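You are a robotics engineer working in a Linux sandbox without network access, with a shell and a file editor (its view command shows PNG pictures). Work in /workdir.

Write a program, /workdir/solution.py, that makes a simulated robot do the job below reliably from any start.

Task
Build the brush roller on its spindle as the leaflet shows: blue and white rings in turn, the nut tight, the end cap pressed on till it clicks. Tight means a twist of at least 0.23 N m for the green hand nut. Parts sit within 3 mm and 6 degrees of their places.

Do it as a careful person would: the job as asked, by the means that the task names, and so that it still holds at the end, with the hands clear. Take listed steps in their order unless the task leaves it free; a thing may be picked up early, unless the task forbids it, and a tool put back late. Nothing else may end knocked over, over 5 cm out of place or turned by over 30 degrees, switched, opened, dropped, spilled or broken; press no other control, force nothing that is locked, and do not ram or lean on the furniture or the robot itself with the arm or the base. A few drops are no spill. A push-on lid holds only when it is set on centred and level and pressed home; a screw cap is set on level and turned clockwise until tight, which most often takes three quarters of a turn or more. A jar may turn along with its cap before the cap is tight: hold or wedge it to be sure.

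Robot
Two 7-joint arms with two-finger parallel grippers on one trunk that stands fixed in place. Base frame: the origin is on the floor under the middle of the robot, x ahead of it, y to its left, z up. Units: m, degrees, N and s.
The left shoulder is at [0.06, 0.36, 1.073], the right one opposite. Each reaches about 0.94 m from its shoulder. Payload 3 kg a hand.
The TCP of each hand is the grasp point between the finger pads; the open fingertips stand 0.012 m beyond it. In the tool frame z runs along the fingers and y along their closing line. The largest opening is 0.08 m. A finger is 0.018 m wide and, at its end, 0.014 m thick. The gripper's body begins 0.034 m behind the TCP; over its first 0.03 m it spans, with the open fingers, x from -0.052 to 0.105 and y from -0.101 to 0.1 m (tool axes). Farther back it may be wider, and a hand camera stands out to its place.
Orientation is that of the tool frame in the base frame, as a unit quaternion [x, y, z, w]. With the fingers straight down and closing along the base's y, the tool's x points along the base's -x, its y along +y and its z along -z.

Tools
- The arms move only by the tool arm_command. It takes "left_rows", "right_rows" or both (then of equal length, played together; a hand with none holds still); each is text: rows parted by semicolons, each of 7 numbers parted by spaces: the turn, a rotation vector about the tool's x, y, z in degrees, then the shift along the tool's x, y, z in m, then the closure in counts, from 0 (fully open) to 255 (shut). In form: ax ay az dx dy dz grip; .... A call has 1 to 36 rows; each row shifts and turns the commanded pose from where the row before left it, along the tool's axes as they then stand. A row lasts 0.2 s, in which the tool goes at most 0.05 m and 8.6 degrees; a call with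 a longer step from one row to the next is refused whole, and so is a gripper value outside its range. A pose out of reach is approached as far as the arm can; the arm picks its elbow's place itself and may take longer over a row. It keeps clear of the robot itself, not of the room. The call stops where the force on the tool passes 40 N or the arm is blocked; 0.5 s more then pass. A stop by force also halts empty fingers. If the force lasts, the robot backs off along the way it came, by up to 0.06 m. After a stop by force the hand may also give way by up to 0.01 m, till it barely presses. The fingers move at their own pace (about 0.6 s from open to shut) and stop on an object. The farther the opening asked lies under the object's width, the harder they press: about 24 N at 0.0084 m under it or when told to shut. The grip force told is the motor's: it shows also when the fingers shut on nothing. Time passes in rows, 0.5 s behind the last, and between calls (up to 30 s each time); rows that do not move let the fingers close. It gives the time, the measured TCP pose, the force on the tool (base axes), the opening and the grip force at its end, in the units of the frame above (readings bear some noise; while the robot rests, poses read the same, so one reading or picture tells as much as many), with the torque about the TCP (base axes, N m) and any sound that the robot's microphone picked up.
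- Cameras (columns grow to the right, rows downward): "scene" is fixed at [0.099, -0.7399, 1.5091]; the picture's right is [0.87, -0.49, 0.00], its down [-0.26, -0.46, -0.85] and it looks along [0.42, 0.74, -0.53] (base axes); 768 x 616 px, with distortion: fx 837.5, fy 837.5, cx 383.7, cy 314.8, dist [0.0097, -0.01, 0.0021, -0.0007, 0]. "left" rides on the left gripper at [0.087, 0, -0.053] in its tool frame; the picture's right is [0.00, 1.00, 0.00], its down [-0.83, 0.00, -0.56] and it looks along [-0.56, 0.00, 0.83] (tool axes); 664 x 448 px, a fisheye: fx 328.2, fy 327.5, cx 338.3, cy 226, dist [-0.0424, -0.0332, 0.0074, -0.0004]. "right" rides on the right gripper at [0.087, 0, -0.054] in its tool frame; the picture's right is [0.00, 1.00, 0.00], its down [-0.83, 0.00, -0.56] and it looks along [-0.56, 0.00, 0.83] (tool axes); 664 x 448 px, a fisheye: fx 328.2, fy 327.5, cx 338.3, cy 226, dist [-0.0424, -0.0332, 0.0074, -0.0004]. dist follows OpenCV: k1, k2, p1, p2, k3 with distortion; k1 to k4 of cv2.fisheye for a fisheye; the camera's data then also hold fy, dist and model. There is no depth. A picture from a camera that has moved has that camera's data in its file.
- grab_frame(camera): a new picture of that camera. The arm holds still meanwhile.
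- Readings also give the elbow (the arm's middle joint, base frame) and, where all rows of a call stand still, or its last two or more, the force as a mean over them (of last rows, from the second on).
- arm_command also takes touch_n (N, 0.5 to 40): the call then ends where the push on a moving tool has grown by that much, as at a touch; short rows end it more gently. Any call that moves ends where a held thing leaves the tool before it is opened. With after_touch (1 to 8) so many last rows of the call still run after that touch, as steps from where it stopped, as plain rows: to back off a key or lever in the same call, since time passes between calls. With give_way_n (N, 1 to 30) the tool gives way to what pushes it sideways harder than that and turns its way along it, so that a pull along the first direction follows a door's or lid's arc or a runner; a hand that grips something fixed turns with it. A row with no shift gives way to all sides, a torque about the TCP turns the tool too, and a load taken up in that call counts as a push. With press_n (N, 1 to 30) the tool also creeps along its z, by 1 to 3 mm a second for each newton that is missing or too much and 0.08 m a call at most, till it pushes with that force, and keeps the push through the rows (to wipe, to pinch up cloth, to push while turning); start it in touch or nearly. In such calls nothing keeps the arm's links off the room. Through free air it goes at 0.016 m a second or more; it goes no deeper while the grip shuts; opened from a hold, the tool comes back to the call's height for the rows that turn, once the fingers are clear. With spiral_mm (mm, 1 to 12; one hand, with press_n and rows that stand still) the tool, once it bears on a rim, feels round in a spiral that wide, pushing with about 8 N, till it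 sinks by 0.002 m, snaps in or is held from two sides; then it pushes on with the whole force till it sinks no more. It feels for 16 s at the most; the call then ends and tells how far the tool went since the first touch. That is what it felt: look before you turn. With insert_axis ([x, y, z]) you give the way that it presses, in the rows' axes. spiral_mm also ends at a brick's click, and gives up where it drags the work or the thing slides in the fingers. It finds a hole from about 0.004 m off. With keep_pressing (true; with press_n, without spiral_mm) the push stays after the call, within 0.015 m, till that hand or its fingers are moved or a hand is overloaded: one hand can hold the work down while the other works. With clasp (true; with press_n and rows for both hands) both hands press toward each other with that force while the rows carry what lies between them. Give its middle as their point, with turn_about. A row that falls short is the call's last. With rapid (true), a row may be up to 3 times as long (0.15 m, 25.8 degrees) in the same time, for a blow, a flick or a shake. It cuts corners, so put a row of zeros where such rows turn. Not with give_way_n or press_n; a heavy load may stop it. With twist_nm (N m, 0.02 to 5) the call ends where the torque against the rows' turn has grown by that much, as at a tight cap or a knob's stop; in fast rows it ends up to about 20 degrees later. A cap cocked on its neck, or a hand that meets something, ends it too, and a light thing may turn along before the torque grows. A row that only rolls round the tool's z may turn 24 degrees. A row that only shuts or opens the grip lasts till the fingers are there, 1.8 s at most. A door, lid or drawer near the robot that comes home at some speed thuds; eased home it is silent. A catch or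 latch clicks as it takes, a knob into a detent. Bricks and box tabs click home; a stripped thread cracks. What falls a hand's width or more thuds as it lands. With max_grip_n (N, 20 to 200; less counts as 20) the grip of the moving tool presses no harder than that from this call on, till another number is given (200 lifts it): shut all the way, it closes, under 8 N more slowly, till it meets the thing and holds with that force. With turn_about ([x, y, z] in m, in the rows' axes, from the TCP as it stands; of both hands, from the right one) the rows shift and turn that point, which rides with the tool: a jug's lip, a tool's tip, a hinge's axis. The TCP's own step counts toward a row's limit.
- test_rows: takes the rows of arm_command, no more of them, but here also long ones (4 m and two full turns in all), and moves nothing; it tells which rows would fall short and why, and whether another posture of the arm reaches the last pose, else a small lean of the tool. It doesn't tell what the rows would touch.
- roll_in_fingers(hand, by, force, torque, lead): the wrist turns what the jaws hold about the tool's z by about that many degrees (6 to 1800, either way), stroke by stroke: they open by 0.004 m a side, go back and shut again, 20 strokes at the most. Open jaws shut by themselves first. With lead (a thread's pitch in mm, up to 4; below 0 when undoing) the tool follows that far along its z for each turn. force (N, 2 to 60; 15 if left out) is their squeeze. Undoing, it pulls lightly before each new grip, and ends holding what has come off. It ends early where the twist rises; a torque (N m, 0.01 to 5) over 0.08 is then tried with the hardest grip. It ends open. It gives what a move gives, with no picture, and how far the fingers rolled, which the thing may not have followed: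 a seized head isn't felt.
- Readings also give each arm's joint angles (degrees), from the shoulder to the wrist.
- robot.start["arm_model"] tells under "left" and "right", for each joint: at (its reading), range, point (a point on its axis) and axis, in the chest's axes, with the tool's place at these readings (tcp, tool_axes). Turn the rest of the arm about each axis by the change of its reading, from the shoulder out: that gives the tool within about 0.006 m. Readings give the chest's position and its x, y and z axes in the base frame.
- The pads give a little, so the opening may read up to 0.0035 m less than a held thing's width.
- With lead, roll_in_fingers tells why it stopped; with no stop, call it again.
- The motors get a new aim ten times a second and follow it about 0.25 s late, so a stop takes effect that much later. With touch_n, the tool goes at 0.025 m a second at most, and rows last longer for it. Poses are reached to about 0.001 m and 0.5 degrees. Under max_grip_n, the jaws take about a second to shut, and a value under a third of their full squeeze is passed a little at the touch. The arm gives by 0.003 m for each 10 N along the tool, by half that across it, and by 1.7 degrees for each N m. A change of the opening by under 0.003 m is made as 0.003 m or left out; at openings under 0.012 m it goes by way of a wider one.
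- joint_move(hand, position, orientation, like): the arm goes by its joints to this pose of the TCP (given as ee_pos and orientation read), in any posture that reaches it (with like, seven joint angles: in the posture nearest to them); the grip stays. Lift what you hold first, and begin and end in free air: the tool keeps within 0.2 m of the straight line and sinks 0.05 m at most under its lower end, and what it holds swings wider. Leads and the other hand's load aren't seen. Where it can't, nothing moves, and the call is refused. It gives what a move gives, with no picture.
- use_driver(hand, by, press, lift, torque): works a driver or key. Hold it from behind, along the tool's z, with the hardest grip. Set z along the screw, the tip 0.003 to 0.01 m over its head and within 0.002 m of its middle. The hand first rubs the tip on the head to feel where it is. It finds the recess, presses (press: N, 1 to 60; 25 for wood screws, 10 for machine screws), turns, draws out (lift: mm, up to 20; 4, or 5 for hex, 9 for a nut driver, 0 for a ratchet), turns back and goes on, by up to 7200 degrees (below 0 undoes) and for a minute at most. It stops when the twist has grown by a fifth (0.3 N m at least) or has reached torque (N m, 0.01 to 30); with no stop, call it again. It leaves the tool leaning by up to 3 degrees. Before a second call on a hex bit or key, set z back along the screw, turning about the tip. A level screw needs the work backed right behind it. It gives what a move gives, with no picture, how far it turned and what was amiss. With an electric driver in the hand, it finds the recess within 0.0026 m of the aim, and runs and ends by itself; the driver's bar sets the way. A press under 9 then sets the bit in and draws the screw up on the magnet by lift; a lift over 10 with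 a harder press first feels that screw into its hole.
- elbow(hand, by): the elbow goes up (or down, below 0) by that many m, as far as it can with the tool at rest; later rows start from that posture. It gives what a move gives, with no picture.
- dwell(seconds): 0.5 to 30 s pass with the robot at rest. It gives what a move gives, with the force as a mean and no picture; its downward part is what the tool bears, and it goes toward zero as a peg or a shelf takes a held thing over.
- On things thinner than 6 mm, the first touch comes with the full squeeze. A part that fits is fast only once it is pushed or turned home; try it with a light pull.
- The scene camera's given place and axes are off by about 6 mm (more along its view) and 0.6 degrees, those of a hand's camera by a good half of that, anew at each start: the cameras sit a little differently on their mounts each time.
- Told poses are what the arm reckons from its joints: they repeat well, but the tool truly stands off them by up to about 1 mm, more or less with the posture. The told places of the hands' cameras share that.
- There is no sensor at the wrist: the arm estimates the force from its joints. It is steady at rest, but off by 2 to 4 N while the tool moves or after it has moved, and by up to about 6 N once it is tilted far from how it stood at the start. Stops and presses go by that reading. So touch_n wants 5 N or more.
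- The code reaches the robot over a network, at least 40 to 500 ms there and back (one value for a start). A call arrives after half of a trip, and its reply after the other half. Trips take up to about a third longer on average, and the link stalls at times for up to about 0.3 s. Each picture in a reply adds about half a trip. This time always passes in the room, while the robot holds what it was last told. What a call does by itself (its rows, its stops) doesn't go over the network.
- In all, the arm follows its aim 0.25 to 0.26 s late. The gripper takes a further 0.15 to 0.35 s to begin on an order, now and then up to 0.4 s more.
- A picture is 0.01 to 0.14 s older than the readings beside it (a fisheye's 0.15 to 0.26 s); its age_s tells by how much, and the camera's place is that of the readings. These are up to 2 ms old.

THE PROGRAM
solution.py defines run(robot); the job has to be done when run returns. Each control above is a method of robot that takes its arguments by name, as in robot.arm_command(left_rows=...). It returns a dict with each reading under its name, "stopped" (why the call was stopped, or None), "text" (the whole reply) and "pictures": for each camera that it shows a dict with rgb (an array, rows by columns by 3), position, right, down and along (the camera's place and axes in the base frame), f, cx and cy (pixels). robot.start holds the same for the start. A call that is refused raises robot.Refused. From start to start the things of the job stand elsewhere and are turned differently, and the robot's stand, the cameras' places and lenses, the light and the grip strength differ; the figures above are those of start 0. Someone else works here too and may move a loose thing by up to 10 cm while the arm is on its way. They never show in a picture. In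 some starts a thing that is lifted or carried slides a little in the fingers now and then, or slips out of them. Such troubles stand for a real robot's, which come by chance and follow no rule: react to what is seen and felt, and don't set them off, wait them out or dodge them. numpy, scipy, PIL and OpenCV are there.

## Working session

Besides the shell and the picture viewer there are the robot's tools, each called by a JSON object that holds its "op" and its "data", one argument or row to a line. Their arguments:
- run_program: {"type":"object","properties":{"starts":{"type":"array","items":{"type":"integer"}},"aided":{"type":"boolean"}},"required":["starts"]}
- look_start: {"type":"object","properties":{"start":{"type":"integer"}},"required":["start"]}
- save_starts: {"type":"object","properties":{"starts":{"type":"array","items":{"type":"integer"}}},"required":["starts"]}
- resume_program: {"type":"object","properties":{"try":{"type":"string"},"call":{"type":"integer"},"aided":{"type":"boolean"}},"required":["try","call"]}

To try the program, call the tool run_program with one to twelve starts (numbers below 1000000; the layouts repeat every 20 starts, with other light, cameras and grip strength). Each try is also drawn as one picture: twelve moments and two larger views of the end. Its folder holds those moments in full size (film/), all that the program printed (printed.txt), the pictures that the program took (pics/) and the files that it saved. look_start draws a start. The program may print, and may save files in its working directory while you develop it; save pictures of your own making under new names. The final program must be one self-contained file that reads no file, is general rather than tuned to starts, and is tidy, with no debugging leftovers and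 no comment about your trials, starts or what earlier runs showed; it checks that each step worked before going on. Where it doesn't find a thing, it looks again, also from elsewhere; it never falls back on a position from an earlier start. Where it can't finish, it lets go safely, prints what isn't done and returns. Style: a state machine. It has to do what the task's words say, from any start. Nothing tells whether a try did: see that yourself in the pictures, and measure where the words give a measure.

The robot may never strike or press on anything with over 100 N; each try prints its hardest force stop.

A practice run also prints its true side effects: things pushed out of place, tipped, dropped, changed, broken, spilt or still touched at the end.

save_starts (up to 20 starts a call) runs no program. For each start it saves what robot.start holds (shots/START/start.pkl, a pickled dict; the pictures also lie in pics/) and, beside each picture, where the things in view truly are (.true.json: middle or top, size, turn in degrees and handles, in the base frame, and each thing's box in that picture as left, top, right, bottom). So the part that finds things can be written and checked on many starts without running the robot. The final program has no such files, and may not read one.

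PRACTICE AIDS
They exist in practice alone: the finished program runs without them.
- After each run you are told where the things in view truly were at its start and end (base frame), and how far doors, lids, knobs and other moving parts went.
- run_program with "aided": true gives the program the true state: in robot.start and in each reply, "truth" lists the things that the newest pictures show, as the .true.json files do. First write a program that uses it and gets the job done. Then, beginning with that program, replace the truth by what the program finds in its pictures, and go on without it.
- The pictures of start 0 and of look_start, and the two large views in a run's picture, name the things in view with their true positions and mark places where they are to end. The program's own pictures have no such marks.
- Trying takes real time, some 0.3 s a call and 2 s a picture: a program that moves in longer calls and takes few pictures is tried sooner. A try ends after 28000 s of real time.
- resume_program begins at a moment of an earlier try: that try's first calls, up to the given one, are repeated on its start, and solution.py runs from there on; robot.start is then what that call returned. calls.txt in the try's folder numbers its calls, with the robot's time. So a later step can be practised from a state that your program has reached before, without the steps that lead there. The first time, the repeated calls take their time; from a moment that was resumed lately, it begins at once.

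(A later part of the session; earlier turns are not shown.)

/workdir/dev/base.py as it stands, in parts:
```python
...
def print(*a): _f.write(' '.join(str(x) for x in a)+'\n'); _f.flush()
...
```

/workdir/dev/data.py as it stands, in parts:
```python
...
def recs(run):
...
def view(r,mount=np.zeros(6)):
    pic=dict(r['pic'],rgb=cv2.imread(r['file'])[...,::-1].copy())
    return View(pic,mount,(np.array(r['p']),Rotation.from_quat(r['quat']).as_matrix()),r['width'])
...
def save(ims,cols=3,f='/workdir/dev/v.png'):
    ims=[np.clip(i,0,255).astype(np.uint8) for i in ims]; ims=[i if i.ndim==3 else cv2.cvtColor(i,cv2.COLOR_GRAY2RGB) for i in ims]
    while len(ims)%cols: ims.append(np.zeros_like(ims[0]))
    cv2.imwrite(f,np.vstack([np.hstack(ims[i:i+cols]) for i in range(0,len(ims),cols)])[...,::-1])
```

```bash
cd /workdir; cat dev/rec.py dev/e5.py dev/data.py dev/truth.py
```

```text
import pickle as _pk, os as _os
class Recorder:
    """dev only: wraps the robot, logs calls, saves pictures with truth"""
    def __init__(s,robot):
        s._r=robot; s.start=robot.start; s.Refused=robot.Refused; s.last=robot.start; s.n=0; s.tag=''; s.truth=robot.start.get('truth')
        s.f=open('log.txt','w'); s.pk=open('views.pk','wb')
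        _pk.dump({k:v for k,v in robot.start.items() if k!='pictures'},open('start.pk','wb'))
    def log(s,*a): s.f.write(' '.join(str(x) for x in a)+'\n'); s.f.flush()
    def __getattr__(s,name):
        fn=getattr(s._r,name)
        def call(**kw):
            s.n+=1
            try: L=fn(**kw)
            except s.Refused as e:
                s.log(f'#{s.n} {name} REFUSED {e}'); raise
            if name=='grab_frame':
                h=kw['camera']; s.truth=L.get('truth'); pic={k:v for k,v in L['pictures'][h].items() if k!='rgb'}
                rec=dict(n=s.n,tag=s.tag,hand=h,pic=pic,truth=s.truth)
                if h!='scene': rec.update(p=s.last[h+'_ee_pos'],quat=s.last[h+'_orientation'],width=s.last[h+'_width'])
                _pk.dump(rec,s.pk); s.pk.flush(); s.log(f'#{s.n} look {h[0]} {s.tag}')
            elif 't' in L:
                s.last=L; h=kw.get('hand') or ('left' if 'left_rows' in kw else 'right' if 'right_rows' in kw else 'left')
                e=Rotation.from_matrix(Rotation.from_quat(L[h+'_orientation']).as_matrix()@FINGERS_DOWN.T).as_euler('ZYX',degrees=True)
                o={k:(np.round(v,3).tolist() if not isinstance(v,str) else v) for k,v in kw.items() if 'rows' not in k and k not in('hand','like','position','orientation')}
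                x=[l for l in L['text'].split('\n') if not l.startswith(('left_','right_','t:','chest','hardest','stops so','stopped')) and 'joints allow' not in l]
                s.log(f"#{s.n} {L['t']:.0f}s {h[0]} {name[:4] if name!='arm_command' else ''}{o or ''} p={L[h+'_ee_pos']} e={e.round(1).tolist()} F={L[h+'_force']} Mz={L[h+'_moment'][2]} w={L[h+'_width']}",('STOP '+L['stopped'].split('):')[-1].split(';')[0]) if L['stopped'] else '',x or '')
            return L
        return call
def kind(n): return [k for k in SHAPES if k in n.replace('brush','')][0]
def part_from(t,r):
    c=np.array(t['centre']); ax=about_z(t['yaw']+30)
    if t['tilt']:
        d=c-r.board.foot; o=np.abs(d[:2])-BOARD_HALF; i=np.argmax(o); e=np.zeros(3); e[i]=np.sign(d[i]); a=np.radians(t['tilt'])
        ax=swing(UP,UP*np.cos(a)+e*np.sin(a))@ax
    return Part(kind(t['name']),c,ax)
def run(robot):
    robot=Recorder(robot)
    hands=[Hand(robot,'left'),Hand(robot,'right')]
    park=lambda h:(np.array([0.42,0.47*h.arm.side,1.1]),pointing_down(0))
    def look(h,tag):
        robot.tag=tag; h.send([np.zeros(6)]); return h.look()
    for h in hands: h.move(h.p*[1,1,0]+[0,0,1.1]); h.move(*park(h))
    r=Room(); T=robot.start['truth']; st=[t for t in T if 'stand' in t['name']][0]
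    r.stand=Stand(np.array([*st['centre'][:2],st['foot_top_z'][0]]),wrap(st['yaw']+30,60)); r.board=Stand(r.stand.foot.copy(),0.0)
    P=[]
    for h in hands:
        s=h.arm.side; V=[]
        for x,y,z,yaw,lean in ((0.50,0.24,1.08,0,10),(0.64,0.26,1.06,75,10),(0.68,0.24,1.06,0,0),(0.64,0.2,1.06,-80,10),(0.60,0.10,1.06,-10,-25),(0.56,0.06,1.08,-10,20)):
            h.move(np.array([x,0.035+y*s,z]),pointing_down(yaw*s,lean)); V.append(look(h,'survey'))
        h.mount,pts=calibrate(V); P.append(pts)
        h.move(*park(h))
    P=np.vstack(P)-r.stand.foot; L=P[(P[:,0]>0.15)&(P[:,0]<0.45)&(np.abs(P[:,1])<0.25)&(P[:,2]>0.01)]
    lf=least_squares(lambda x:L[:,0]-x[0]-x[1]*L[:,1]-x[2]*L[:,2],[0.2,0,0.5],loss='cauchy',f_scale=0.003).x
    g=np.mgrid[-0.01:0.27:0.008,-0.26:0.26:0.008].reshape(2,-1); r.clutter=cKDTree(r.stand.foot+np.c_[lf[0]+lf[1]*g[1]+g[0]*lf[2],g[1],g[0]])
    def loose(T): return [part_from(t,r) for t in T if 'tilt' in t and 'stand' not in t['name'] and 'board' not in t['name'] and np.hypot(*(np.array(t['centre'])-r.stand.foot)[:2])>0.01]
    r.parts=loose(T); cur=None
    for i,k in enumerate(ORDER):
      for attempt in range(3):
        part=[p for p in r.parts if p.kind==k][0]; sh=part.shape
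        g=plan_grasp(part,hands,r); h=g.hand
        robot.log(f'===== {i} {k}',part.centre,h.name,round(g.cost,1))
        if cur and cur is not h: cur.move(*park(cur))
        cur=h
        h.jump(*g.way[0],g.q_hover); robot.log('   dq',np.degrees(h.q-g.q_hover).round())
        h.set_opening(g.opening); look(h,f'{i} {k} hover'); moved=False
        for name,pose in zip(('far','near'),g.way[1:]):
            h.move(*pose); look(h,f'{i} {k} {name}')
            now=min((p for p in loose(robot.truth) if p.kind==k),key=lambda p:np.linalg.norm(p.centre-part.centre),default=part)
            if np.linalg.norm(now.centre-part.centre)>0.003:
                robot.log('MOVED',name,part.centre,now.centre); r.parts[r.parts.index(part)]=now; moved=True; h.move(*g.way[0]); break
        if moved: continue
        h.move(g.p,g.R,step=0.005,touch_n=7); look(h,f'{i} {k} open')
        held=part.seen_from(h.p,h.R); held.centre[1]=0
        h.jaws(0); look(h,f'{i} {k} shut')
        h.travel(g.way[::-1]); look(h,f'{i} {k} lifted'); r.parts.remove(part)
        if h.width<sh.radius: 
            robot.log('LOST'); look(h,f'{i} {k} lost'); r.parts+= [p for p in loose(robot.truth) if all(np.linalg.norm(p.centre-o.centre)>0.005 for o in r.parts)]; continue
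        R0=swing(h.R@held.axis,UP)@h.R; tip=r.stand.at(TIP); best=None
        for a in range(-180,180,60):
            R=about_z(a+wrap(r.stand.yaw-bearing(R0@held.axes[:,0]),60))@R0
            at=lambda gap,R=R: tip+UP*(gap+sh.height/2)-R@held.centre
            c=abs(wrap(bearing(-R[:,0])-bearing(tip-h.arm.shoulder)))
            if (best is None or c<best[0]) and h.arm.follow(h.q,[(at(0.06),R),(at(0.035)+R[:,1]*0.05,R),(at(0.035)-R[:,1]*0.05,R),(at(0),R),(at(-0.045),R)],r,h.width,spindle=False) is not None: best=(c,R,at)
        _,R,at=best
        h.move(at(0.06),R)
        for s in (1,-1): h.move(at(0.035)+R[:,1]*0.05*s,R); look(h,f'{i} {k} stud')
        h.move(at(0.035),R); look(h,f'{i} {k} above')
        now=[t for t in robot.truth if k in t['name'].replace('brush','') and t['centre'][2]>tip[2]]
        robot.log('   in hand',[(np.round(np.array(t['centre'])-held.carried_to(h.p,h.R).centre,4),t['yaw'],t['tilt']) for t in now])
        if h.width<sh.radius: 
            robot.log('LOST'); r.parts+= [p for p in loose(robot.truth) if all(np.linalg.norm(p.centre-o.centre)>0.005 for o in r.parts)]; continue
        if now and np.linalg.norm(np.array(now[0]['centre'])-held.carried_to(h.p,h.R).centre)>0.002: held.centre=h.R.T@(np.array(now[0]['centre'])-h.p)
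        h.settle(at(0.004),R); look(h,f'{i} {k} tip')
        down=(R.T@-UP).tolist()
        if k=='cap':
            h.move(at(-0.002),R,step=0.003,touch_n=6); h.send([np.zeros(6)]*3,press_n=25,spiral_mm=3,insert_axis=down)
        else:
            depth={'bush':0.03,'nut':0.016}.get(k,0.043)
            if not h.move(at(-depth),R,step=0.005,touch_n=6):
                robot.log('   stopped at',(h.p-at(0))[2].round(4)); h.send([np.zeros(6)]*3,press_n=8,spiral_mm=3,insert_axis=down); h.move(h.p*[1,1,0]+at(-depth)*[0,0,1],R,step=0.005,touch_n=6)
        look(h,f'{i} {k} down')
        h.jaws(2*sh.radius+0.016); h.move(h.p*[1,1,0]+UP*(tip[2]+0.04)); look(h,f'{i} {k} check')
        if k=='nut':
            R=pointing_down(bearing(tip-h.arm.shoulder)); h.move(tip+UP*0.09); h.jump(tip+UP*0.09,R,h.arm.posture(tip+UP*0.05,R))
            h.move(tip+UP*0.03,R); look(h,f'{i} {k} check'); h.settle(tip-UP*0.005,R)
            for j in range(5):
                h.read(robot.roll_in_fingers(hand=h.name,by=1800,force=20,torque=0.3,lead=1.25))
                if h.stopped: break
            h.set_opening(0.055); h.move(h.p*[1,1,0]+UP*(tip[2]+0.04)); look(h,f'{i} {k} check')
        robot.log('   truth',[(t['centre'],t['yaw']) for t in robot.truth if (k in t['name'].replace('brush','') or 'stand' in t['name']) and np.hypot(*(np.array(t['centre'])-r.stand.foot)[:2])<0.02][-2:])
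        h.move(h.p*[1,1,0]+UP*r.safe_height); r.stack=min(SHOULDER,r.stack+sh.height)
        break
    cur.move(*park(cur))
import glob,pickle,os,time,sys
from truth import *
_src=os.path.dirname(os.path.abspath(__file__))+'/src/'
for _f in sorted(glob.glob(_src+'*.py')): exec(compile(open(_f).read(),_f,'exec'))
np.set_printoptions(precision=4,suppress=True,linewidth=170)
def kind(n): return [k for k in SHAPES if k in n.replace('brush','')][0]
def recs(run):
    out=[]
    with open(f'{run}/views.pk','rb') as g:
        while True:
            try: out.append(pickle.load(g))
            except EOFError: break
    fs=sorted(glob.glob(f'{run}/pics/*.png'),key=lambda f:int(os.path.basename(f).split('_')[0]))
    fs=[f for f in fs if not os.path.basename(f).startswith('000')]
    for r,f in zip(out,fs[len(fs)-len(out):] if len(fs)>len(out) else fs): r['file']=f
    return [r for r in out if 'file' in r]
def view(r,mount=np.zeros(6)):
    pic=dict(r['pic'],rgb=cv2.imread(r['file'])[...,::-1].copy())
    return View(pic,mount,(np.array(r['p']),Rotation.from_quat(r['quat']).as_matrix()),r['width'])
def layout(run): return int(run.rstrip('/').split('start')[-1])%20
def save(ims,cols=3,f='/workdir/dev/v.png'):
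    ims=[np.clip(i,0,255).astype(np.uint8) for i in ims]; ims=[i if i.ndim==3 else cv2.cvtColor(i,cv2.COLOR_GRAY2RGB) for i in ims]
    while len(ims)%cols: ims.append(np.zeros_like(ims[0]))
    cv2.imwrite(f,np.vstack([np.hstack(ims[i:i+cols]) for i in range(0,len(ims),cols)])[...,::-1])
import json,pickle
def things(i):
    th={}
    for c in ('scene','left','right'):
        for t in json.load(open(f'/workdir/shots/{i}/pics/000_{c}.true.json'))['things']:
            th[(t['name'],tuple(t['centre']))]=t
    return list(th.values())
def start(i): return pickle.load(open(f'/workdir/shots/{i}/start.pkl','rb'))
```

```bash
cd /workdir; ls runs/007_start12; cut -c1-210 runs/007_start12/log.txt | grep -v "look " | sed -n '30,140p'
```

```text
calls.txt
film
film.png
log.txt
pics
printed.txt
solution.py
start.pk
views.pk
#42 66s r  p=[0.4195, -0.4703, 1.1002] e=[0.0, 0.5, 0.3] F=[-0.7, -0.3, -0.9] Mz=0.13 w=0.0799  
===== 0 cog [0.658 0.086 0.756] left 0.1
#43 69s l join p=[0.6582, 0.0862, 1.0629] e=[-19.7, 0.0, 0.1] F=[0.0, -0.5, 1.2] Mz=-0.08 w=0.0799  
   dq [-1.  0.  1. -0. -0.  0.  0.]
#44 71s l  p=[0.6582, 0.0862, 1.063] e=[-20.1, 0.0, 0.1] F=[-0.4, 0.3, 0.6] Mz=-0.11 w=0.067  
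#46 74s l  p=[0.6582, 0.0856, 0.853] e=[-19.7, -0.1, 0.1] F=[0.5, 0.4, 0.0] Mz=-0.01 w=0.067  
#47 75s l  p=[0.6574, 0.0858, 0.8533] e=[-19.7, -0.1, 0.1] F=[0.3, 0.0, 0.0] Mz=-0.07 w=0.067  
#49 76s l  p=[0.6583, 0.0844, 0.7989] e=[-20.2, 0.1, -0.2] F=[1.0, -1.0, -1.2] Mz=-0.24 w=0.067  
#50 77s l  p=[0.6582, 0.0849, 0.7988] e=[-20.2, 0.1, -0.4] F=[1.8, -0.3, -0.8] Mz=-0.17 w=0.067  
#52 80s l {'touch_n': 7} p=[0.6573, 0.0862, 0.7635] e=[-20.1, 0.1, 0.3] F=[-0.9, 0.5, 1.0] Mz=0.04 w=0.067  
#53 81s l  p=[0.6573, 0.086, 0.7638] e=[-20.1, 0.2, 0.2] F=[-0.9, 0.3, 1.1] Mz=0.04 w=0.067  
#55 83s l  p=[0.6573, 0.086, 0.7636] e=[-20.1, 0.2, 0.2] F=[-0.9, -0.1, 1.1] Mz=-0.01 w=0.0512  
#56 84s l  p=[0.6573, 0.086, 0.7636] e=[-20.1, 0.2, 0.2] F=[-1.0, 0.0, 1.0] Mz=0.0 w=0.0512  
#58 87s l  p=[0.6574, 0.0872, 1.0631] e=[-19.8, -0.1, -0.1] F=[-0.1, -0.2, -0.8] Mz=-0.02 w=0.0512  
#59 88s l  p=[0.6575, 0.0871, 1.063] e=[-19.8, -0.1, -0.1] F=[0.0, -0.3, -0.9] Mz=0.0 w=0.0512  
#61 90s l  p=[0.6395, -0.0643, 1.0478] e=[-33.1, 0.2, 0.4] F=[0.4, 0.8, 0.2] Mz=-0.06 w=0.0512  
#62 91s l  p=[0.6677, -0.0231, 1.0212] e=[-33.2, 0.0, -0.3] F=[-1.1, -0.2, -0.2] Mz=-0.12 w=0.0512  
#63 92s l  p=[0.6676, -0.0231, 1.021] e=[-33.1, 0.1, -0.1] F=[-0.9, -0.4, -0.2] Mz=-0.16 w=0.0512  
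#65 94s l  p=[0.6112, -0.1065, 1.0221] e=[-33.5, 0.2, 0.5] F=[0.7, 0.2, -1.0] Mz=-0.05 w=0.0512  
#66 95s l  p=[0.6111, -0.1066, 1.0216] e=[-33.5, 0.2, 0.4] F=[0.4, -0.1, -1.2] Mz=0.02 w=0.0512  
#68 97s l  p=[0.6392, -0.0645, 1.0212] e=[-33.1, 0.1, -0.0] F=[0.2, 0.6, -1.5] Mz=0.01 w=0.0512  
#69 98s l  p=[0.6392, -0.0645, 1.0214] e=[-33.1, 0.1, -0.0] F=[0.4, 0.3, -2.1] Mz=0.07 w=0.0512  
   in hand [(array([ 0.0002, -0.0001,  0.0004]), 150.0, 0)]
#71 99s l  p=[0.6396, -0.0649, 0.9916] e=[-33.1, 0.1, -0.0] F=[-0.5, 0.4, 0.2] Mz=-0.09 w=0.0512  
#72 100s l  p=[0.64, -0.0647, 0.9901] e=[-33.1, 0.2, 0.5] F=[-0.4, 0.7, -0.5] Mz=-0.04 w=0.0512  
#73 101s l  p=[0.6391, -0.0641, 0.9909] e=[-33.1, 0.2, 0.5] F=[-0.1, -0.1, -1.0] Mz=-0.07 w=0.0512  
#74 102s l  p=[0.6398, -0.0648, 0.9909] e=[-33.1, 0.1, -0.0] F=[-0.8, 0.6, -1.4] Mz=-0.01 w=0.0512  
#75 103s l  p=[0.6396, -0.0648, 0.9907] e=[-33.1, 0.1, -0.0] F=[-0.8, 0.6, -1.3] Mz=0.01 w=0.0512  
#77 106s l {'touch_n': 6} p=[0.6396, -0.0646, 0.944] e=[-33.1, 0.1, -0.0] F=[0.4, -0.2, -0.4] Mz=-0.02 w=0.0512  
#78 107s l  p=[0.6396, -0.0645, 0.9439] e=[-33.1, 0.1, -0.0] F=[0.6, -0.3, -0.8] Mz=-0.03 w=0.0512  
#80 109s l  p=[0.6396, -0.0645, 0.944] e=[-33.1, 0.1, -0.0] F=[0.6, -0.2, -0.7] Mz=-0.03 w=0.0673  ['heard: thud']
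#81 110s l  p=[0.6393, -0.0653, 1.013] e=[-33.1, 0.1, -0.0] F=[0.1, 0.6, -1.4] Mz=-0.05 w=0.0673  
#82 111s l  p=[0.639, -0.0651, 1.0127] e=[-33.1, 0.1, -0.0] F=[-0.2, 0.8, -1.1] Mz=-0.1 w=0.0673  
   truth [([0.64, -0.065, 0.792], 150.0), ([0.64, -0.065, 0.861], -90.0)]
#84 113s l  p=[0.6394, -0.0646, 1.0623] e=[-33.1, 0.1, -0.0] F=[0.2, 1.5, 0.2] Mz=-0.14 w=0.0673  
===== 1 blue [0.48  0.148 0.754] left 0.9
#85 116s l join p=[0.4749, 0.1479, 1.0627] e=[-20.6, -12.2, 4.3] F=[1.1, -0.2, 0.5] Mz=-0.2 w=0.0673  
   dq [ 1.  0. -1.  0. -0. -0. -0.]
#86 117s l  p=[0.4748, 0.1478, 1.0628] e=[-20.6, -12.2, 4.3] F=[0.9, -0.1, 0.7] Mz=-0.21 w=0.0713  
#88 120s l  p=[0.4746, 0.1486, 0.8498] e=[-20.5, -12.3, 4.8] F=[0.8, -1.4, -0.2] Mz=0.04 w=0.0713  
#89 121s l  p=[0.4749, 0.1491, 0.8498] e=[-20.4, -12.2, 4.7] F=[0.9, -1.5, -0.5] Mz=0.01 w=0.0713  
#91 122s l  p=[0.4751, 0.1477, 0.7932] e=[-20.4, -12.2, 4.7] F=[0.1, -0.5, 0.8] Mz=0.04 w=0.0713  
#92 123s l  p=[0.475, 0.1481, 0.7938] e=[-20.4, -12.2, 4.7] F=[0.1, -0.9, 0.3] Mz=-0.02 w=0.0713  
#94 126s l {'touch_n': 7} p=[0.4794, 0.1473, 0.7599] e=[-20.4, -12.2, 4.7] F=[0.9, 0.7, -0.7] Mz=0.0 w=0.0713  
#95 127s l  p=[0.4794, 0.1475, 0.7599] e=[-20.4, -12.2, 4.7] F=[0.9, 0.7, -0.6] Mz=0.0 w=0.0713  
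#97 129s l  p=[0.4795, 0.1476, 0.759] e=[-20.3, -12.2, 4.3] F=[0.6, 0.6, -1.3] Mz=-0.06 w=0.0551  
#98 130s l  p=[0.4795, 0.1476, 0.759] e=[-20.3, -12.2, 4.3] F=[0.6, 0.6, -1.2] Mz=-0.07 w=0.0551  
#100 133s l  p=[0.4734, 0.147, 1.0627] e=[-20.6, -12.2, 4.8] F=[1.0, 0.1, -2.0] Mz=-0.1 w=0.0551  
#101 134s l  p=[0.4737, 0.147, 1.0628] e=[-20.6, -12.4, 4.8] F=[1.0, 0.1, -1.4] Mz=-0.08 w=0.0551  
#103 136s l  p=[0.6408, -0.0658, 1.0469] e=[-7.3, 0.2, -0.1] F=[0.1, -0.1, -0.2] Mz=-0.04 w=0.0548  
#104 138s l  p=[0.647, -0.0154, 1.0219] e=[-6.8, 0.1, 0.5] F=[-0.2, 0.1, -0.6] Mz=-0.07 w=0.0548  
#105 140s l  p=[0.647, -0.0154, 1.0219] e=[-6.8, 0.1, 0.5] F=[0.0, 0.1, -0.6] Mz=-0.07 w=0.0548  
#107 142s l  p=[0.635, -0.1133, 1.0219] e=[-6.7, -0.3, 0.4] F=[1.1, 1.0, -0.2] Mz=-0.06 w=0.0548  
#108 143s l  p=[0.6346, -0.1147, 1.0218] e=[-6.8, -0.2, 0.4] F=[0.8, 0.8, 0.0] Mz=-0.14 w=0.0548  
#110 144s l  p=[0.6406, -0.0655, 1.0219] e=[-6.8, -0.1, -0.1] F=[0.4, -1.2, -0.4] Mz=-0.08 w=0.0548  
#111 145s l  p=[0.6408, -0.0651, 1.0216] e=[-6.8, -0.1, 0.0] F=[-0.3, -0.7, -0.4] Mz=-0.05 w=0.0548  
   in hand [(array([ 0.0001, -0.    ,  0.0013]), -156.0, 0)]
#113 147s l  p=[0.6412, -0.0646, 0.9915] e=[-7.2, 0.0, 0.1] F=[0.5, -0.1, 0.3] Mz=0.0 w=0.0548  
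#114 148s l  p=[0.6406, -0.0657, 0.9902] e=[-7.2, 0.0, 0.1] F=[0.1, 0.2, 0.0] Mz=-0.09 w=0.0548  
#115 149s l  p=[0.6412, -0.0646, 0.9916] e=[-6.7, 0.0, 0.1] F=[0.9, 0.0, 0.3] Mz=0.07 w=0.0548  
#116 150s l  p=[0.6405, -0.0659, 0.9904] e=[-6.7, 0.0, 0.1] F=[1.0, 0.4, 0.0] Mz=-0.03 w=0.0548  
#117 151s l  p=[0.6406, -0.0658, 0.9905] e=[-6.7, 0.0, 0.1] F=[0.8, 0.5, 0.0] Mz=-0.02 w=0.0548  
#119 154s l {'touch_n': 6} p=[0.6404, -0.0646, 0.9436] e=[-7.1, -0.1, 0.0] F=[3.0, -2.9, 0.5] Mz=-0.01 w=0.0548  
#120 155s l  p=[0.6404, -0.0646, 0.9435] e=[-7.2, 0.0, 0.0] F=[3.1, -2.9, 0.1] Mz=-0.02 w=0.0548  
#122 157s l  p=[0.6404, -0.0646, 0.9434] e=[-7.2, -0.2, 0.5] F=[1.4, -0.5, -0.3] Mz=0.0 w=0.0706  ['heard: thud']
#123 158s l  p=[0.6409, -0.0643, 1.0133] e=[-7.2, -0.2, 0.4] F=[1.1, -0.4, -1.4] Mz=-0.13 w=0.0706  
#124 159s l  p=[0.6408, -0.0641, 1.0129] e=[-7.2, -0.2, 0.5] F=[0.9, -0.4, -1.3] Mz=-0.11 w=0.0706  
   truth [([0.64, -0.065, 0.806], -153.0), ([0.64, -0.065, 0.861], -90.0)]
#126 161s l  p=[0.6406, -0.064, 1.064] e=[-7.2, -0.2, 0.4] F=[0.3, 0.0, -1.3] Mz=-0.1 w=0.0706  
===== 2 spacer [0.57  0.206 0.756] left 0.0
#127 163s l join p=[0.57, 0.2061, 1.0633] e=[-20.0, -0.2, 0.0] F=[0.7, 0.5, 0.1] Mz=-0.05 w=0.0706  
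   dq [-5.  0.  4.  0.  0. -0. -0.]
#128 164s l  p=[0.5701, 0.2064, 1.0634] e=[-20.0, -0.1, 0.1] F=[1.2, 0.9, 0.4] Mz=0.0 w=0.0446  
#130 167s l  p=[0.5696, 0.2049, 0.8531] e=[-20.0, 0.1, -0.0] F=[-0.2, -0.7, 0.1] Mz=-0.14 w=0.0446  
#131 168s l  p=[0.5687, 0.2052, 0.853] e=[-20.0, 0.0, 0.0] F=[-0.6, -0.6, -0.2] Mz=-0.14 w=0.0446  
#133 169s l  p=[0.5707, 0.2059, 0.7985] e=[-20.0, 0.1, -0.0] F=[0.7, 0.3, -1.4] Mz=-0.07 w=0.0446  
#134 170s l  p=[0.5706, 0.2059, 0.7985] e=[-20.0, 0.0, 0.0] F=[0.9, 0.3, -1.6] Mz=-0.07 w=0.0446  
#136 173s l {'touch_n': 7} p=[0.5692, 0.2065, 0.7631] e=[-20.0, 0.1, -0.0] F=[-0.6, 0.0, -0.5] Mz=-0.02 w=0.0446  
#137 174s l  p=[0.5697, 0.2063, 0.7634] e=[-20.0, 0.1, -0.0] F=[-1.0, 0.7, -0.3] Mz=-0.08 w=0.0446  
#139 176s l  p=[0.5697, 0.2063, 0.7634] e=[-20.0, 0.1, -0.0] F=[-1.0, 0.7, -0.6] Mz=-0.07 w=0.0281  
#140 177s l  p=[0.5697, 0.2063, 0.7634] e=[-20.0, 0.1, -0.0] F=[-1.0, 0.7, -0.5] Mz=-0.07 w=0.0281  
#142 180s l  p=[0.5702, 0.207, 1.0634] e=[-20.0, 0.1, -0.0] F=[1.3, -0.1, -1.1] Mz=-0.3 w=0.0281  
#143 181s l  p=[0.5701, 0.2068, 1.0628] e=[-20.0, 0.1, -0.0] F=[0.9, 0.0, -0.9] Mz=-0.22 w=0.0281  
#145 185s l  p=[0.6408, -0.0638, 1.0479] e=[-7.0, -0.0, -0.3] F=[0.0, 0.0, -0.5] Mz=0.02 w=0.0281  
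#146 187s l  p=[0.645, -0.0164, 1.0215] e=[-7.0, 0.0, 0.2] F=[0.7, 0.0, -0.6] Mz=-0.14 w=0.0281  
#147 188s l  p=[0.645, -0.0164, 1.0214] e=[-7.0, 0.0, 0.2] F=[0.8, -0.1, -0.6] Mz=-0.14 w=0.0281  
#149 189s l  p=[0.6346, -0.1144, 1.0207] e=[-6.9, 0.1, 0.2] F=[1.1, -0.4, -0.9] Mz=0.03 w=0.0281  
#150 190s l  p=[0.6342, -0.1147, 1.0205] e=[-6.9, 0.1, 0.1] F=[0.6, 0.9, -0.4] Mz=-0.1 w=0.0281  
#152 192s l  p=[0.6391, -0.0657, 1.0217] e=[-7.0, 0.3, -0.4] F=[0.5, -0.4, -0.2] Mz=-0.1 w=0.0281  
#153 193s l  p=[0.6395, -0.0649, 1.0219] e=[-7.0, 0.3, -0.2] F=[0.2, -0.5, -0.1] Mz=-0.04 w=0.0281  
   in hand [(array([ 0.0001, -0.    ,  0.0005]), 90.0, 0)]
#155 195s l  p=[0.6401, -0.0649, 0.9905] e=[-7.0, -0.2, 0.2] F=[0.4, -0.3, -0.4] Mz=-0.1 w=0.0281  
#156 196s l  p=[0.6401, -0.0649, 0.9905] e=[-7.0, 0.4, -0.3] F=[0.4, -0.1, -1.1] Mz=-0.09 w=0.0281  
#157 196s l  p=[0.6391, -0.0646, 0.9905] e=[-7.0, 0.4, -0.3] F=[0.5, -0.2, -1.6] Mz=-0.1 w=0.0281  
#158 197s l  p=[0.6398, -0.0652, 0.9903] e=[-7.5, -0.2, 0.2] F=[1.0, -0.2, -1.3] Mz=-0.13 w=0.0281  
#159 198s l  p=[0.6396, -0.0653, 0.9901] e=[-7.5, -0.2, 0.2] F=[1.0, 0.0, -1.2] Mz=-0.12 w=0.0281  
#161 202s l {'touch_n': 6} p=[0.6396, -0.065, 0.9429] e=[-7.0, -0.2, 0.2] F=[-0.6, 0.6, -0.2] Mz=-0.07 w=0.0281  
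#162 202s l  p=[0.6396, -0.0651, 0.9429] e=[-7.0, -0.2, 0.2] F=[-0.6, 0.6, -0.2] Mz=-0.07 w=0.0281  
#164 204s l  p=[0.6396, -0.0653, 0.9428] e=[-7.0, -0.1, -0.3] F=[-0.2, 0.6, -0.1] Mz=-0.04 w=0.0449  ['heard: thud']
#165 205s l  p=[0.6391, -0.0656, 1.0137] e=[-7.0, -0.1, -0.3] F=[0.0, -0.4, -0.2] Mz=-0.13 w=0.0449  
#166 206s l  p=[0.6391, -0.0656, 1.0136] e=[-7.0, -0.0, -0.3] F=[-0.2, -0.4, -0.4] Mz=-0.09 w=0.0449  
   truth [([0.641, -0.064, 0.82], 89.0), ([0.64, -0.065, 0.861], -90.0)]
#168 208s l  p=[0.6391, -0.0659, 1.0624] e=[-7.0, -0.1, -0.3] F=[0.8, -0.6, -1.3] Mz=-0.01 w=0.0449  
===== 3 white [ 0.585 -0.182  0.758] right 0.0
#169 212s l  p=[0.4186, 0.4697, 1.1032] e=[0.0, 0.2, 0.1] F=[0.2, 0.1, 0.0] Mz=0.09 w=0.0449  
#170 214s r join p=[0.5845, -0.1809, 1.0625] e=[19.9, 0.0, -0.2] F=[-1.9, -0.1, -0.6] Mz=0.1 w=0.0799  
   dq [-3.  0.  3. -0. -0. -0.  0.]
#171 215s r  p=[0.5852, -0.182, 1.0632] e=[19.8, -0.2, -0.2] F=[-3.4, 1.2, -0.3] Mz=0.11 w=0.0709  
#173 217s r  p=[0.5834, -0.1817, 0.853] e=[20.3, 0.1, 0.0] F=[-0.6, 1.1, 0.4] Mz=0.02 w=0.0709  
#174 218s r  p=[0.5834, -0.1819, 0.853] e=[20.3, 0.0, 0.0] F=[-0.6, 1.1, 0.5] Mz=0.01 w=0.0709  
#176 220s r  p=[0.5856, -0.1819, 0.799] e=[19.8, 0.3, 0.3] F=[-1.8, 0.4, 0.3] Mz=-0.02 w=0.0709  
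```

```bash
cd /workdir; for r in 007_start12 007_start1 007_start11; do echo == $r; grep -nE "=====|LOST|MOVED|STOP|in hand|truth|dq|stopped at|REFUSED" runs/$r/log.txt | cut -c1-220; done; grep -n "===== 4" -A32 runs/007_start12/log.txt | cut -c1-200
```

```text
== 007_start12
43:===== 0 cog [0.658 0.086 0.756] left 0.1
45:   dq [-1.  0.  1. -0. -0.  0.  0.]
73:   in hand [(array([ 0.0002, -0.0001,  0.0004]), 150.0, 0)]
87:   truth [([0.64, -0.065, 0.792], 150.0), ([0.64, -0.065, 0.861], -90.0)]
89:===== 1 blue [0.48  0.148 0.754] left 0.9
91:   dq [ 1.  0. -1.  0. -0. -0. -0.]
119:   in hand [(array([ 0.0001, -0.    ,  0.0013]), -156.0, 0)]
133:   truth [([0.64, -0.065, 0.806], -153.0), ([0.64, -0.065, 0.861], -90.0)]
135:===== 2 spacer [0.57  0.206 0.756] left 0.0
137:   dq [-5.  0.  4.  0.  0. -0. -0.]
165:   in hand [(array([ 0.0001, -0.    ,  0.0005]), 90.0, 0)]
179:   truth [([0.641, -0.064, 0.82], 89.0), ([0.64, -0.065, 0.861], -90.0)]
181:===== 3 white [ 0.585 -0.182  0.758] right 0.0
184:   dq [-3.  0.  3. -0. -0. -0.  0.]
212:   in hand [(array([-0.0003,  0.0001,  0.0002]), 150.0, 0)]
226:   truth [([0.64, -0.065, 0.834], 150.0), ([0.64, -0.065, 0.861], -90.0)]
228:===== 4 spacer [0.625 0.27  0.754] left 3.7
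231:   dq [ 2.  0. -2. -0.  0.  0.  0.]
249:#231 283s l  p=[0.6322, 0.1413, 1.056] e=[14.3, 21.2, -19.6] F=[-1.3, 1.3, -0.4] Mz=0.1 w=0.0 STOP  the held thing left the tool ['heard: thud']
259:   in hand []
260:LOST
261:===== 4 spacer [ 0.756 -0.323  0.756] right 0.0
264:   dq [ 0.  0. -0. -0. -0.  0.  0.]
292:   in hand [(array([ 0.0001, -0.0002,  0.0002]), -150.0, 0)]
306:   truth [([0.64, -0.064, 0.848], -151.0), ([0.64, -0.065, 0.861], -90.0)]
308:===== 5 blue [0.764 0.024 0.758] left 1.6
311:   dq [  6.  -4. -26.   2.  23.  -3.  -4.]
== 007_start1
43:===== 0 cog [0.466 0.154 0.746] left 0.1
45:   dq [-0.  0.  0. -0. -0.  0.  0.]
73:   in hand [(array([ 0.0001, -0.0017, -0.0002]), 150.0, 1)]
78:#75 90s l {'touch_n': 6} p=[0.6402, 0.0344, 0.9507] e=[-54.8, 0.5, -0.1] F=[1.0, -1.7, 2.0] Mz=0.02 w=0.0508 STOP  the force on the tool changed by as much as was asked 
79:   stopped at -0.0362
80:#76 95s l {'press_n': 8, 'spiral_mm': 3, 'insert_axis': [-0.006, 0.001, 1.0]} p=[0.64, 0.0354, 0.9393] e=[-54.7, 0.3, 0.5] F=[0.2, -0.2, 2.1] Mz=0.04 w=0.0508 STOP  it sank and bears again, or is held from two sides [
88:   truth [([0.64, 0.035, 0.792], 150.0), ([0.64, 0.035, 0.861], -90.0)]
90:===== 1 blue [0.628 0.368 0.757] left 3.0
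92:   dq [ 7. -0. -7.  0.  1. -0. -1.]
120:   in hand [(array([-0.0002, -0.    ,  0.0002]), -151.0, 0)]
134:   truth [([0.64, 0.035, 0.806], -150.0), ([0.64, 0.035, 0.861], -90.0)]
136:===== 2 spacer [0.697 0.372 0.753] left 3.0
138:   dq [ 0.  0. -0. -0.  0.  0.  0.]
== 007_start11
43:===== 0 cog [0.479 0.348 0.751] left 1.2
45:   dq [-0.  0. -0. -0. -0.  0.  0.]
73:   in hand [(array([ 0.0002, -0.0006,  0.0009]), -30.0, 1)]
84:   truth [([0.639, 0.035, 0.792], -30.0), ([0.64, 0.035, 0.861], -90.0)]
86:===== 1 blue [0.683 0.358 0.758] left 0.2
88:   dq [ 0. -0. -1.  0.  0. -0.  0.]
116:   in hand [(array([-0.0002, -0.0006,  0.0009]), 150.0, 1)]
130:   truth [([0.639, 0.035, 0.806], 150.0), ([0.64, 0.035, 0.861], -90.0)]
132:===== 2 spacer [0.514 0.281 0.756] left 0.0
134:   dq [-2.  0.  2. -0.  1. -0. -0.]
162:   in hand [(array([-0.0002,  0.0002,  0.0006]), -89.0, 0)]
173:   truth [([0.64, 0.035, 0.82], -90.0), ([0.64, 0.035, 0.861], -90.0)]
175:===== 3 white [ 0.687 -0.249  0.758] right 0.0
178:   dq [-1.  0.  1. -0. -0.  0.  0.]
206:   in hand [(array([-0.0002,  0.0003, -0.    ]), -90.0, 0)]
220:   truth [([0.64, 0.036, 0.834], -90.0), ([0.64, 0.035, 0.861], -90.0)]
222:===== 4 spacer [0.76  0.135 0.756] left 0.8
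225:   dq [ 1. -0. -2. -0.  1. -0. -0.]
228:===== 4 spacer [0.625 0.27  0.754] left 3.7
229-#212 260s r  p=[0.4185, -0.4701, 1.101] e=[-0.1, 0.1, -0.1] F=[-1.9, 0.5, -0.9] Mz=0.08 w=0.0713  
230-#213 262s l join p=[0.6248, 0.2869, 1.0628] e=[76.7, 40.1, -8.3] F=[0.2, -0.8, 1.3] Mz=-0.21 w=0.0449  
231-   dq [ 2.  0. -2. -0.  0.  0.  0.]
232-#214 263s l  p=[0.6247, 0.2872, 1.063] e=[76.8, 40.0, -8.4] F=[0.1, -0.7, 1.6] Mz=-0.11 w=0.0449  
233-#215 look l 4 spacer hover
234-#216 266s l  p=[0.6258, 0.2856, 0.8483] e=[76.7, 40.5, -8.9] F=[0.0, -1.0, 1.0] Mz=-0.06 w=0.0449  
235-#217 267s l  p=[0.6254, 0.2857, 0.8474] e=[76.7, 40.5, -8.9] F=[0.0, 0.0, 0.2] Mz=-0.1 w=0.0449  
236-#218 look l 4 spacer far
237-#219 268s l  p=[0.6253, 0.2881, 0.7927] e=[77.1, 40.1, -8.7] F=[0.9, -0.8, 0.6] Mz=-0.16 w=0.0449  
238-#220 270s l  p=[0.6251, 0.2875, 0.7927] e=[77.1, 40.1, -8.7] F=[0.4, -0.9, 1.0] Mz=-0.11 w=0.0449  
239-#221 look l 4 spacer near
240-#222 272s l {'touch_n': 7} p=[0.6244, 0.2752, 0.7593] e=[77.0, 40.1, -8.3] F=[-0.2, -0.6, 1.8] Mz=-0.03 w=0.0449  
241-#223 273s l  p=[0.6244, 0.2751, 0.7592] e=[77.0, 40.1, -8.3] F=[-0.1, -0.4, 1.7] Mz=-0.04 w=0.0449  
242-#224 look l 4 spacer open
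243-#225 276s l  p=[0.6244, 0.2751, 0.7592] e=[77.0, 40.1, -8.3] F=[-0.7, -0.5, 1.4] Mz=-0.08 w=0.0281  
244-#226 276s l  p=[0.6244, 0.2751, 0.7592] e=[77.0, 40.1, -8.3] F=[-0.7, -0.4, 1.5] Mz=-0.09 w=0.0281  
245-#227 look l 4 spacer shut
246-#228 279s l  p=[0.6257, 0.2884, 1.0632] e=[76.7, 40.4, -8.5] F=[0.2, 0.1, -0.4] Mz=-0.24 w=0.0281  
247-#229 280s l  p=[0.6255, 0.2888, 1.0633] e=[76.6, 40.4, -8.7] F=[0.0, -0.5, -0.1] Mz=0.01 w=0.0281  
248-#230 look l 4 spacer lifted
249-#231 283s l  p=[0.6322, 0.1413, 1.056] e=[14.3, 21.2, -19.6] F=[-1.3, 1.3, -0.4] Mz=0.1 w=0.0 STOP  the held thing left the tool ['heard: thud']
250-#232 286s l  p=[0.6844, -0.042, 1.0213] e=[-62.3, 0.0, 0.0] F=[-0.1, 1.5, 0.1] Mz=-0.1 w=0.0  
251-#233 287s l  p=[0.6844, -0.0417, 1.0216] e=[-62.0, -0.1, 0.1] F=[-0.9, 1.7, 0.0] Mz=-0.14 w=0.0  
252-#234 look l 4 spacer stud
253-#235 289s l  p=[0.5953, -0.0888, 1.021] e=[-61.8, -0.2, 0.3] F=[1.0, 0.3, -0.6] Mz=-0.01 w=0.0  
254-#236 290s l  p=[0.5953, -0.0889, 1.0213] e=[-61.8, -0.2, 0.1] F=[0.6, 0.5, -0.4] Mz=0.02 w=0.0  
255-#237 look l 4 spacer stud
256-#238 292s l  p=[0.6403, -0.0653, 1.0211] e=[-62.0, -0.6, 0.2] F=[-0.9, 0.0, -0.5] Mz=-0.14 w=0.0  
257-#239 293s l  p=[0.6407, -0.0655, 1.021] e=[-61.9, -0.5, 0.3] F=[-0.6, 0.0, -0.5] Mz=-0.09 w=0.0  
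258-#240 look l 4 spacer above
259-   in hand []
260-LOST
261:===== 4 spacer [ 0.756 -0.323  0.756] right 0.0
262-#241 297s l  p=[0.4199, 0.4705, 1.1015] e=[-0.2, -0.1, -0.2] F=[1.1, -0.7, -0.9] Mz=0.02 w=0.0  
263-#242 300s r join p=[0.7564, -0.3227, 1.063] e=[-0.2, -0.0, -0.2] F=[0.5, -0.7, -0.5] Mz=0.17 w=0.0713  
264-   dq [ 0.  0. -0. -0. -0.  0.  0.]
265-#243 301s r  p=[0.7563, -0.323, 1.063] e=[-0.2, -0.0, -0.2] F=[0.4, -0.7, -0.5] Mz=0.17 w=0.0442  
266-#244 look r 4 spacer hover
267-#245 304s r  p=[0.7552, -0.3222, 0.8537] e=[0.3, -0.0, 0.2] F=[-1.4, -0.7, -0.9] Mz=0.23 w=0.0442  
268-#246 305s r  p=[0.7551, -0.3223, 0.8538] e=[0.3, -0.0, 0.2] F=[-1.1, -0.6, -1.3] Mz=0.25 w=0.0442  
269-#247 look r 4 spacer far
270-#248 306s r  p=[0.7567, -0.3227, 0.7985] e=[-0.2, -0.1, 0.2] F=[-4.8, -0.5, 1.3] Mz=0.02 w=0.0442  
271-#249 307s r  p=[0.7563, -0.3227, 0.798] e=[-0.2, 0.0, 0.2] F=[-4.7, -0.9, 1.6] Mz=0.08 w=0.0442  
272-#250 look r 4 spacer near
273-#251 310s r {'touch_n': 7} p=[0.7564, -0.3231, 0.764] e=[-0.2, 0.2, -0.2] F=[0.0, -1.2, 0.0] Mz=0.01 w=0.0442  
274-#252 311s r  p=[0.7563, -0.3231, 0.7641] e=[-0.2, 0.2, -0.2] F=[0.3, -1.3, 0.2] Mz=0.01 w=0.0442  
275-#253 look r 4 spacer open
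276-#254 313s r  p=[0.7563, -0.3231, 0.764] e=[0.2, 0.2, -0.2] F=[-0.1, -0.3, 0.4] Mz=0.03 w=0.0281  
277-#255 314s r  p=[0.7563, -0.3231, 0.764] e=[0.2, 0.2, -0.2] F=[-0.2, -0.4, 0.4] Mz=0.03 w=0.0281  
278-#256 look r 4 spacer shut
279-#257 317s r  p=[0.7542, -0.3235, 1.0632] e=[-0.3, -0.3, 0.1] F=[-0.6, 0.4, -0.9] Mz=0.13 w=0.0281  
280-#258 318s r  p=[0.7545, -0.3234, 1.0633] e=[-0.2, -0.5, 0.1] F=[-0.6, 0.3, -0.8] Mz=0.12 w=0.0281  
281-#259 look r 4 spacer lifted
282-#260 321s r  p=[0.64, -0.0652, 1.0471] e=[35.7, 0.3, -0.3] F=[-0.2, -2.5, 0.3] Mz=0.01 w=0.0281  
283-#261 322s r  p=[0.6108, -0.024, 1.0219] e=[35.7, 0.3, -0.3] F=[-2.3, -1.3, 0.5] Mz=0.13 w=0.0281  
284-#262 323s r  p=[0.6108, -0.024, 1.0216] e=[35.7, 0.3, -0.3] F=[-2.1, -1.0, 0.2] Mz=0.12 w=0.0281  
285-#263 look r 4 spacer stud
286-#264 325s r  p=[0.67, -0.1054, 1.0223] e=[35.7, 0.3, -0.3] F=[-1.9, -1.2, -1.1] Mz=0.21 w=0.0281  
287-#265 326s r  p=[0.67, -0.1054, 1.0223] e=[35.7, 0.3, -0.3] F=[-2.0, -1.0, -1.0] Mz=0.21 w=0.0281  
288-#266 look r 4 spacer stud
289-#267 327s r  p=[0.64, -0.0649, 1.0217] e=[35.7, 0.3, -0.3] F=[-0.7, -0.5, -0.5] Mz=-0.05 w=0.0281  
290-#268 328s r  p=[0.6401, -0.0646, 1.0219] e=[35.7, 0.3, -0.1] F=[-0.7, -0.4, -0.6] Mz=-0.02 w=0.0281  
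291-#269 look r 4 spacer above
292-   in hand [(array([ 0.0001, -0.0002,  0.0002]), -150.0, 0)]
293-#270 330s r  p=[0.6402, -0.0649, 0.9918] e=[35.7, 0.3, -0.3] F=[0.0, -0.3, -0.1] Mz=0.03 w=0.0281  
```

```bash
cd /workdir/dev; cat > t1.py <<'EOF'
from data import *
R=recs('../runs/007_start12')
sel=[r for r in R if r['tag'].startswith('1 blue')]
print([r['tag'] for r in sel])
save([view(r).rgb for r in sel if r['tag'].split()[-1] in('hover','far','near','shut','stud','above','tip','check')],3)
EOF
python t1.py
```

```text
['1 blue hover', '1 blue far', '1 blue near', '1 blue open', '1 blue shut', '1 blue lifted', '1 blue stud', '1 blue stud', '1 blue above', '1 blue tip', '1 blue down', '1 blue check']
```

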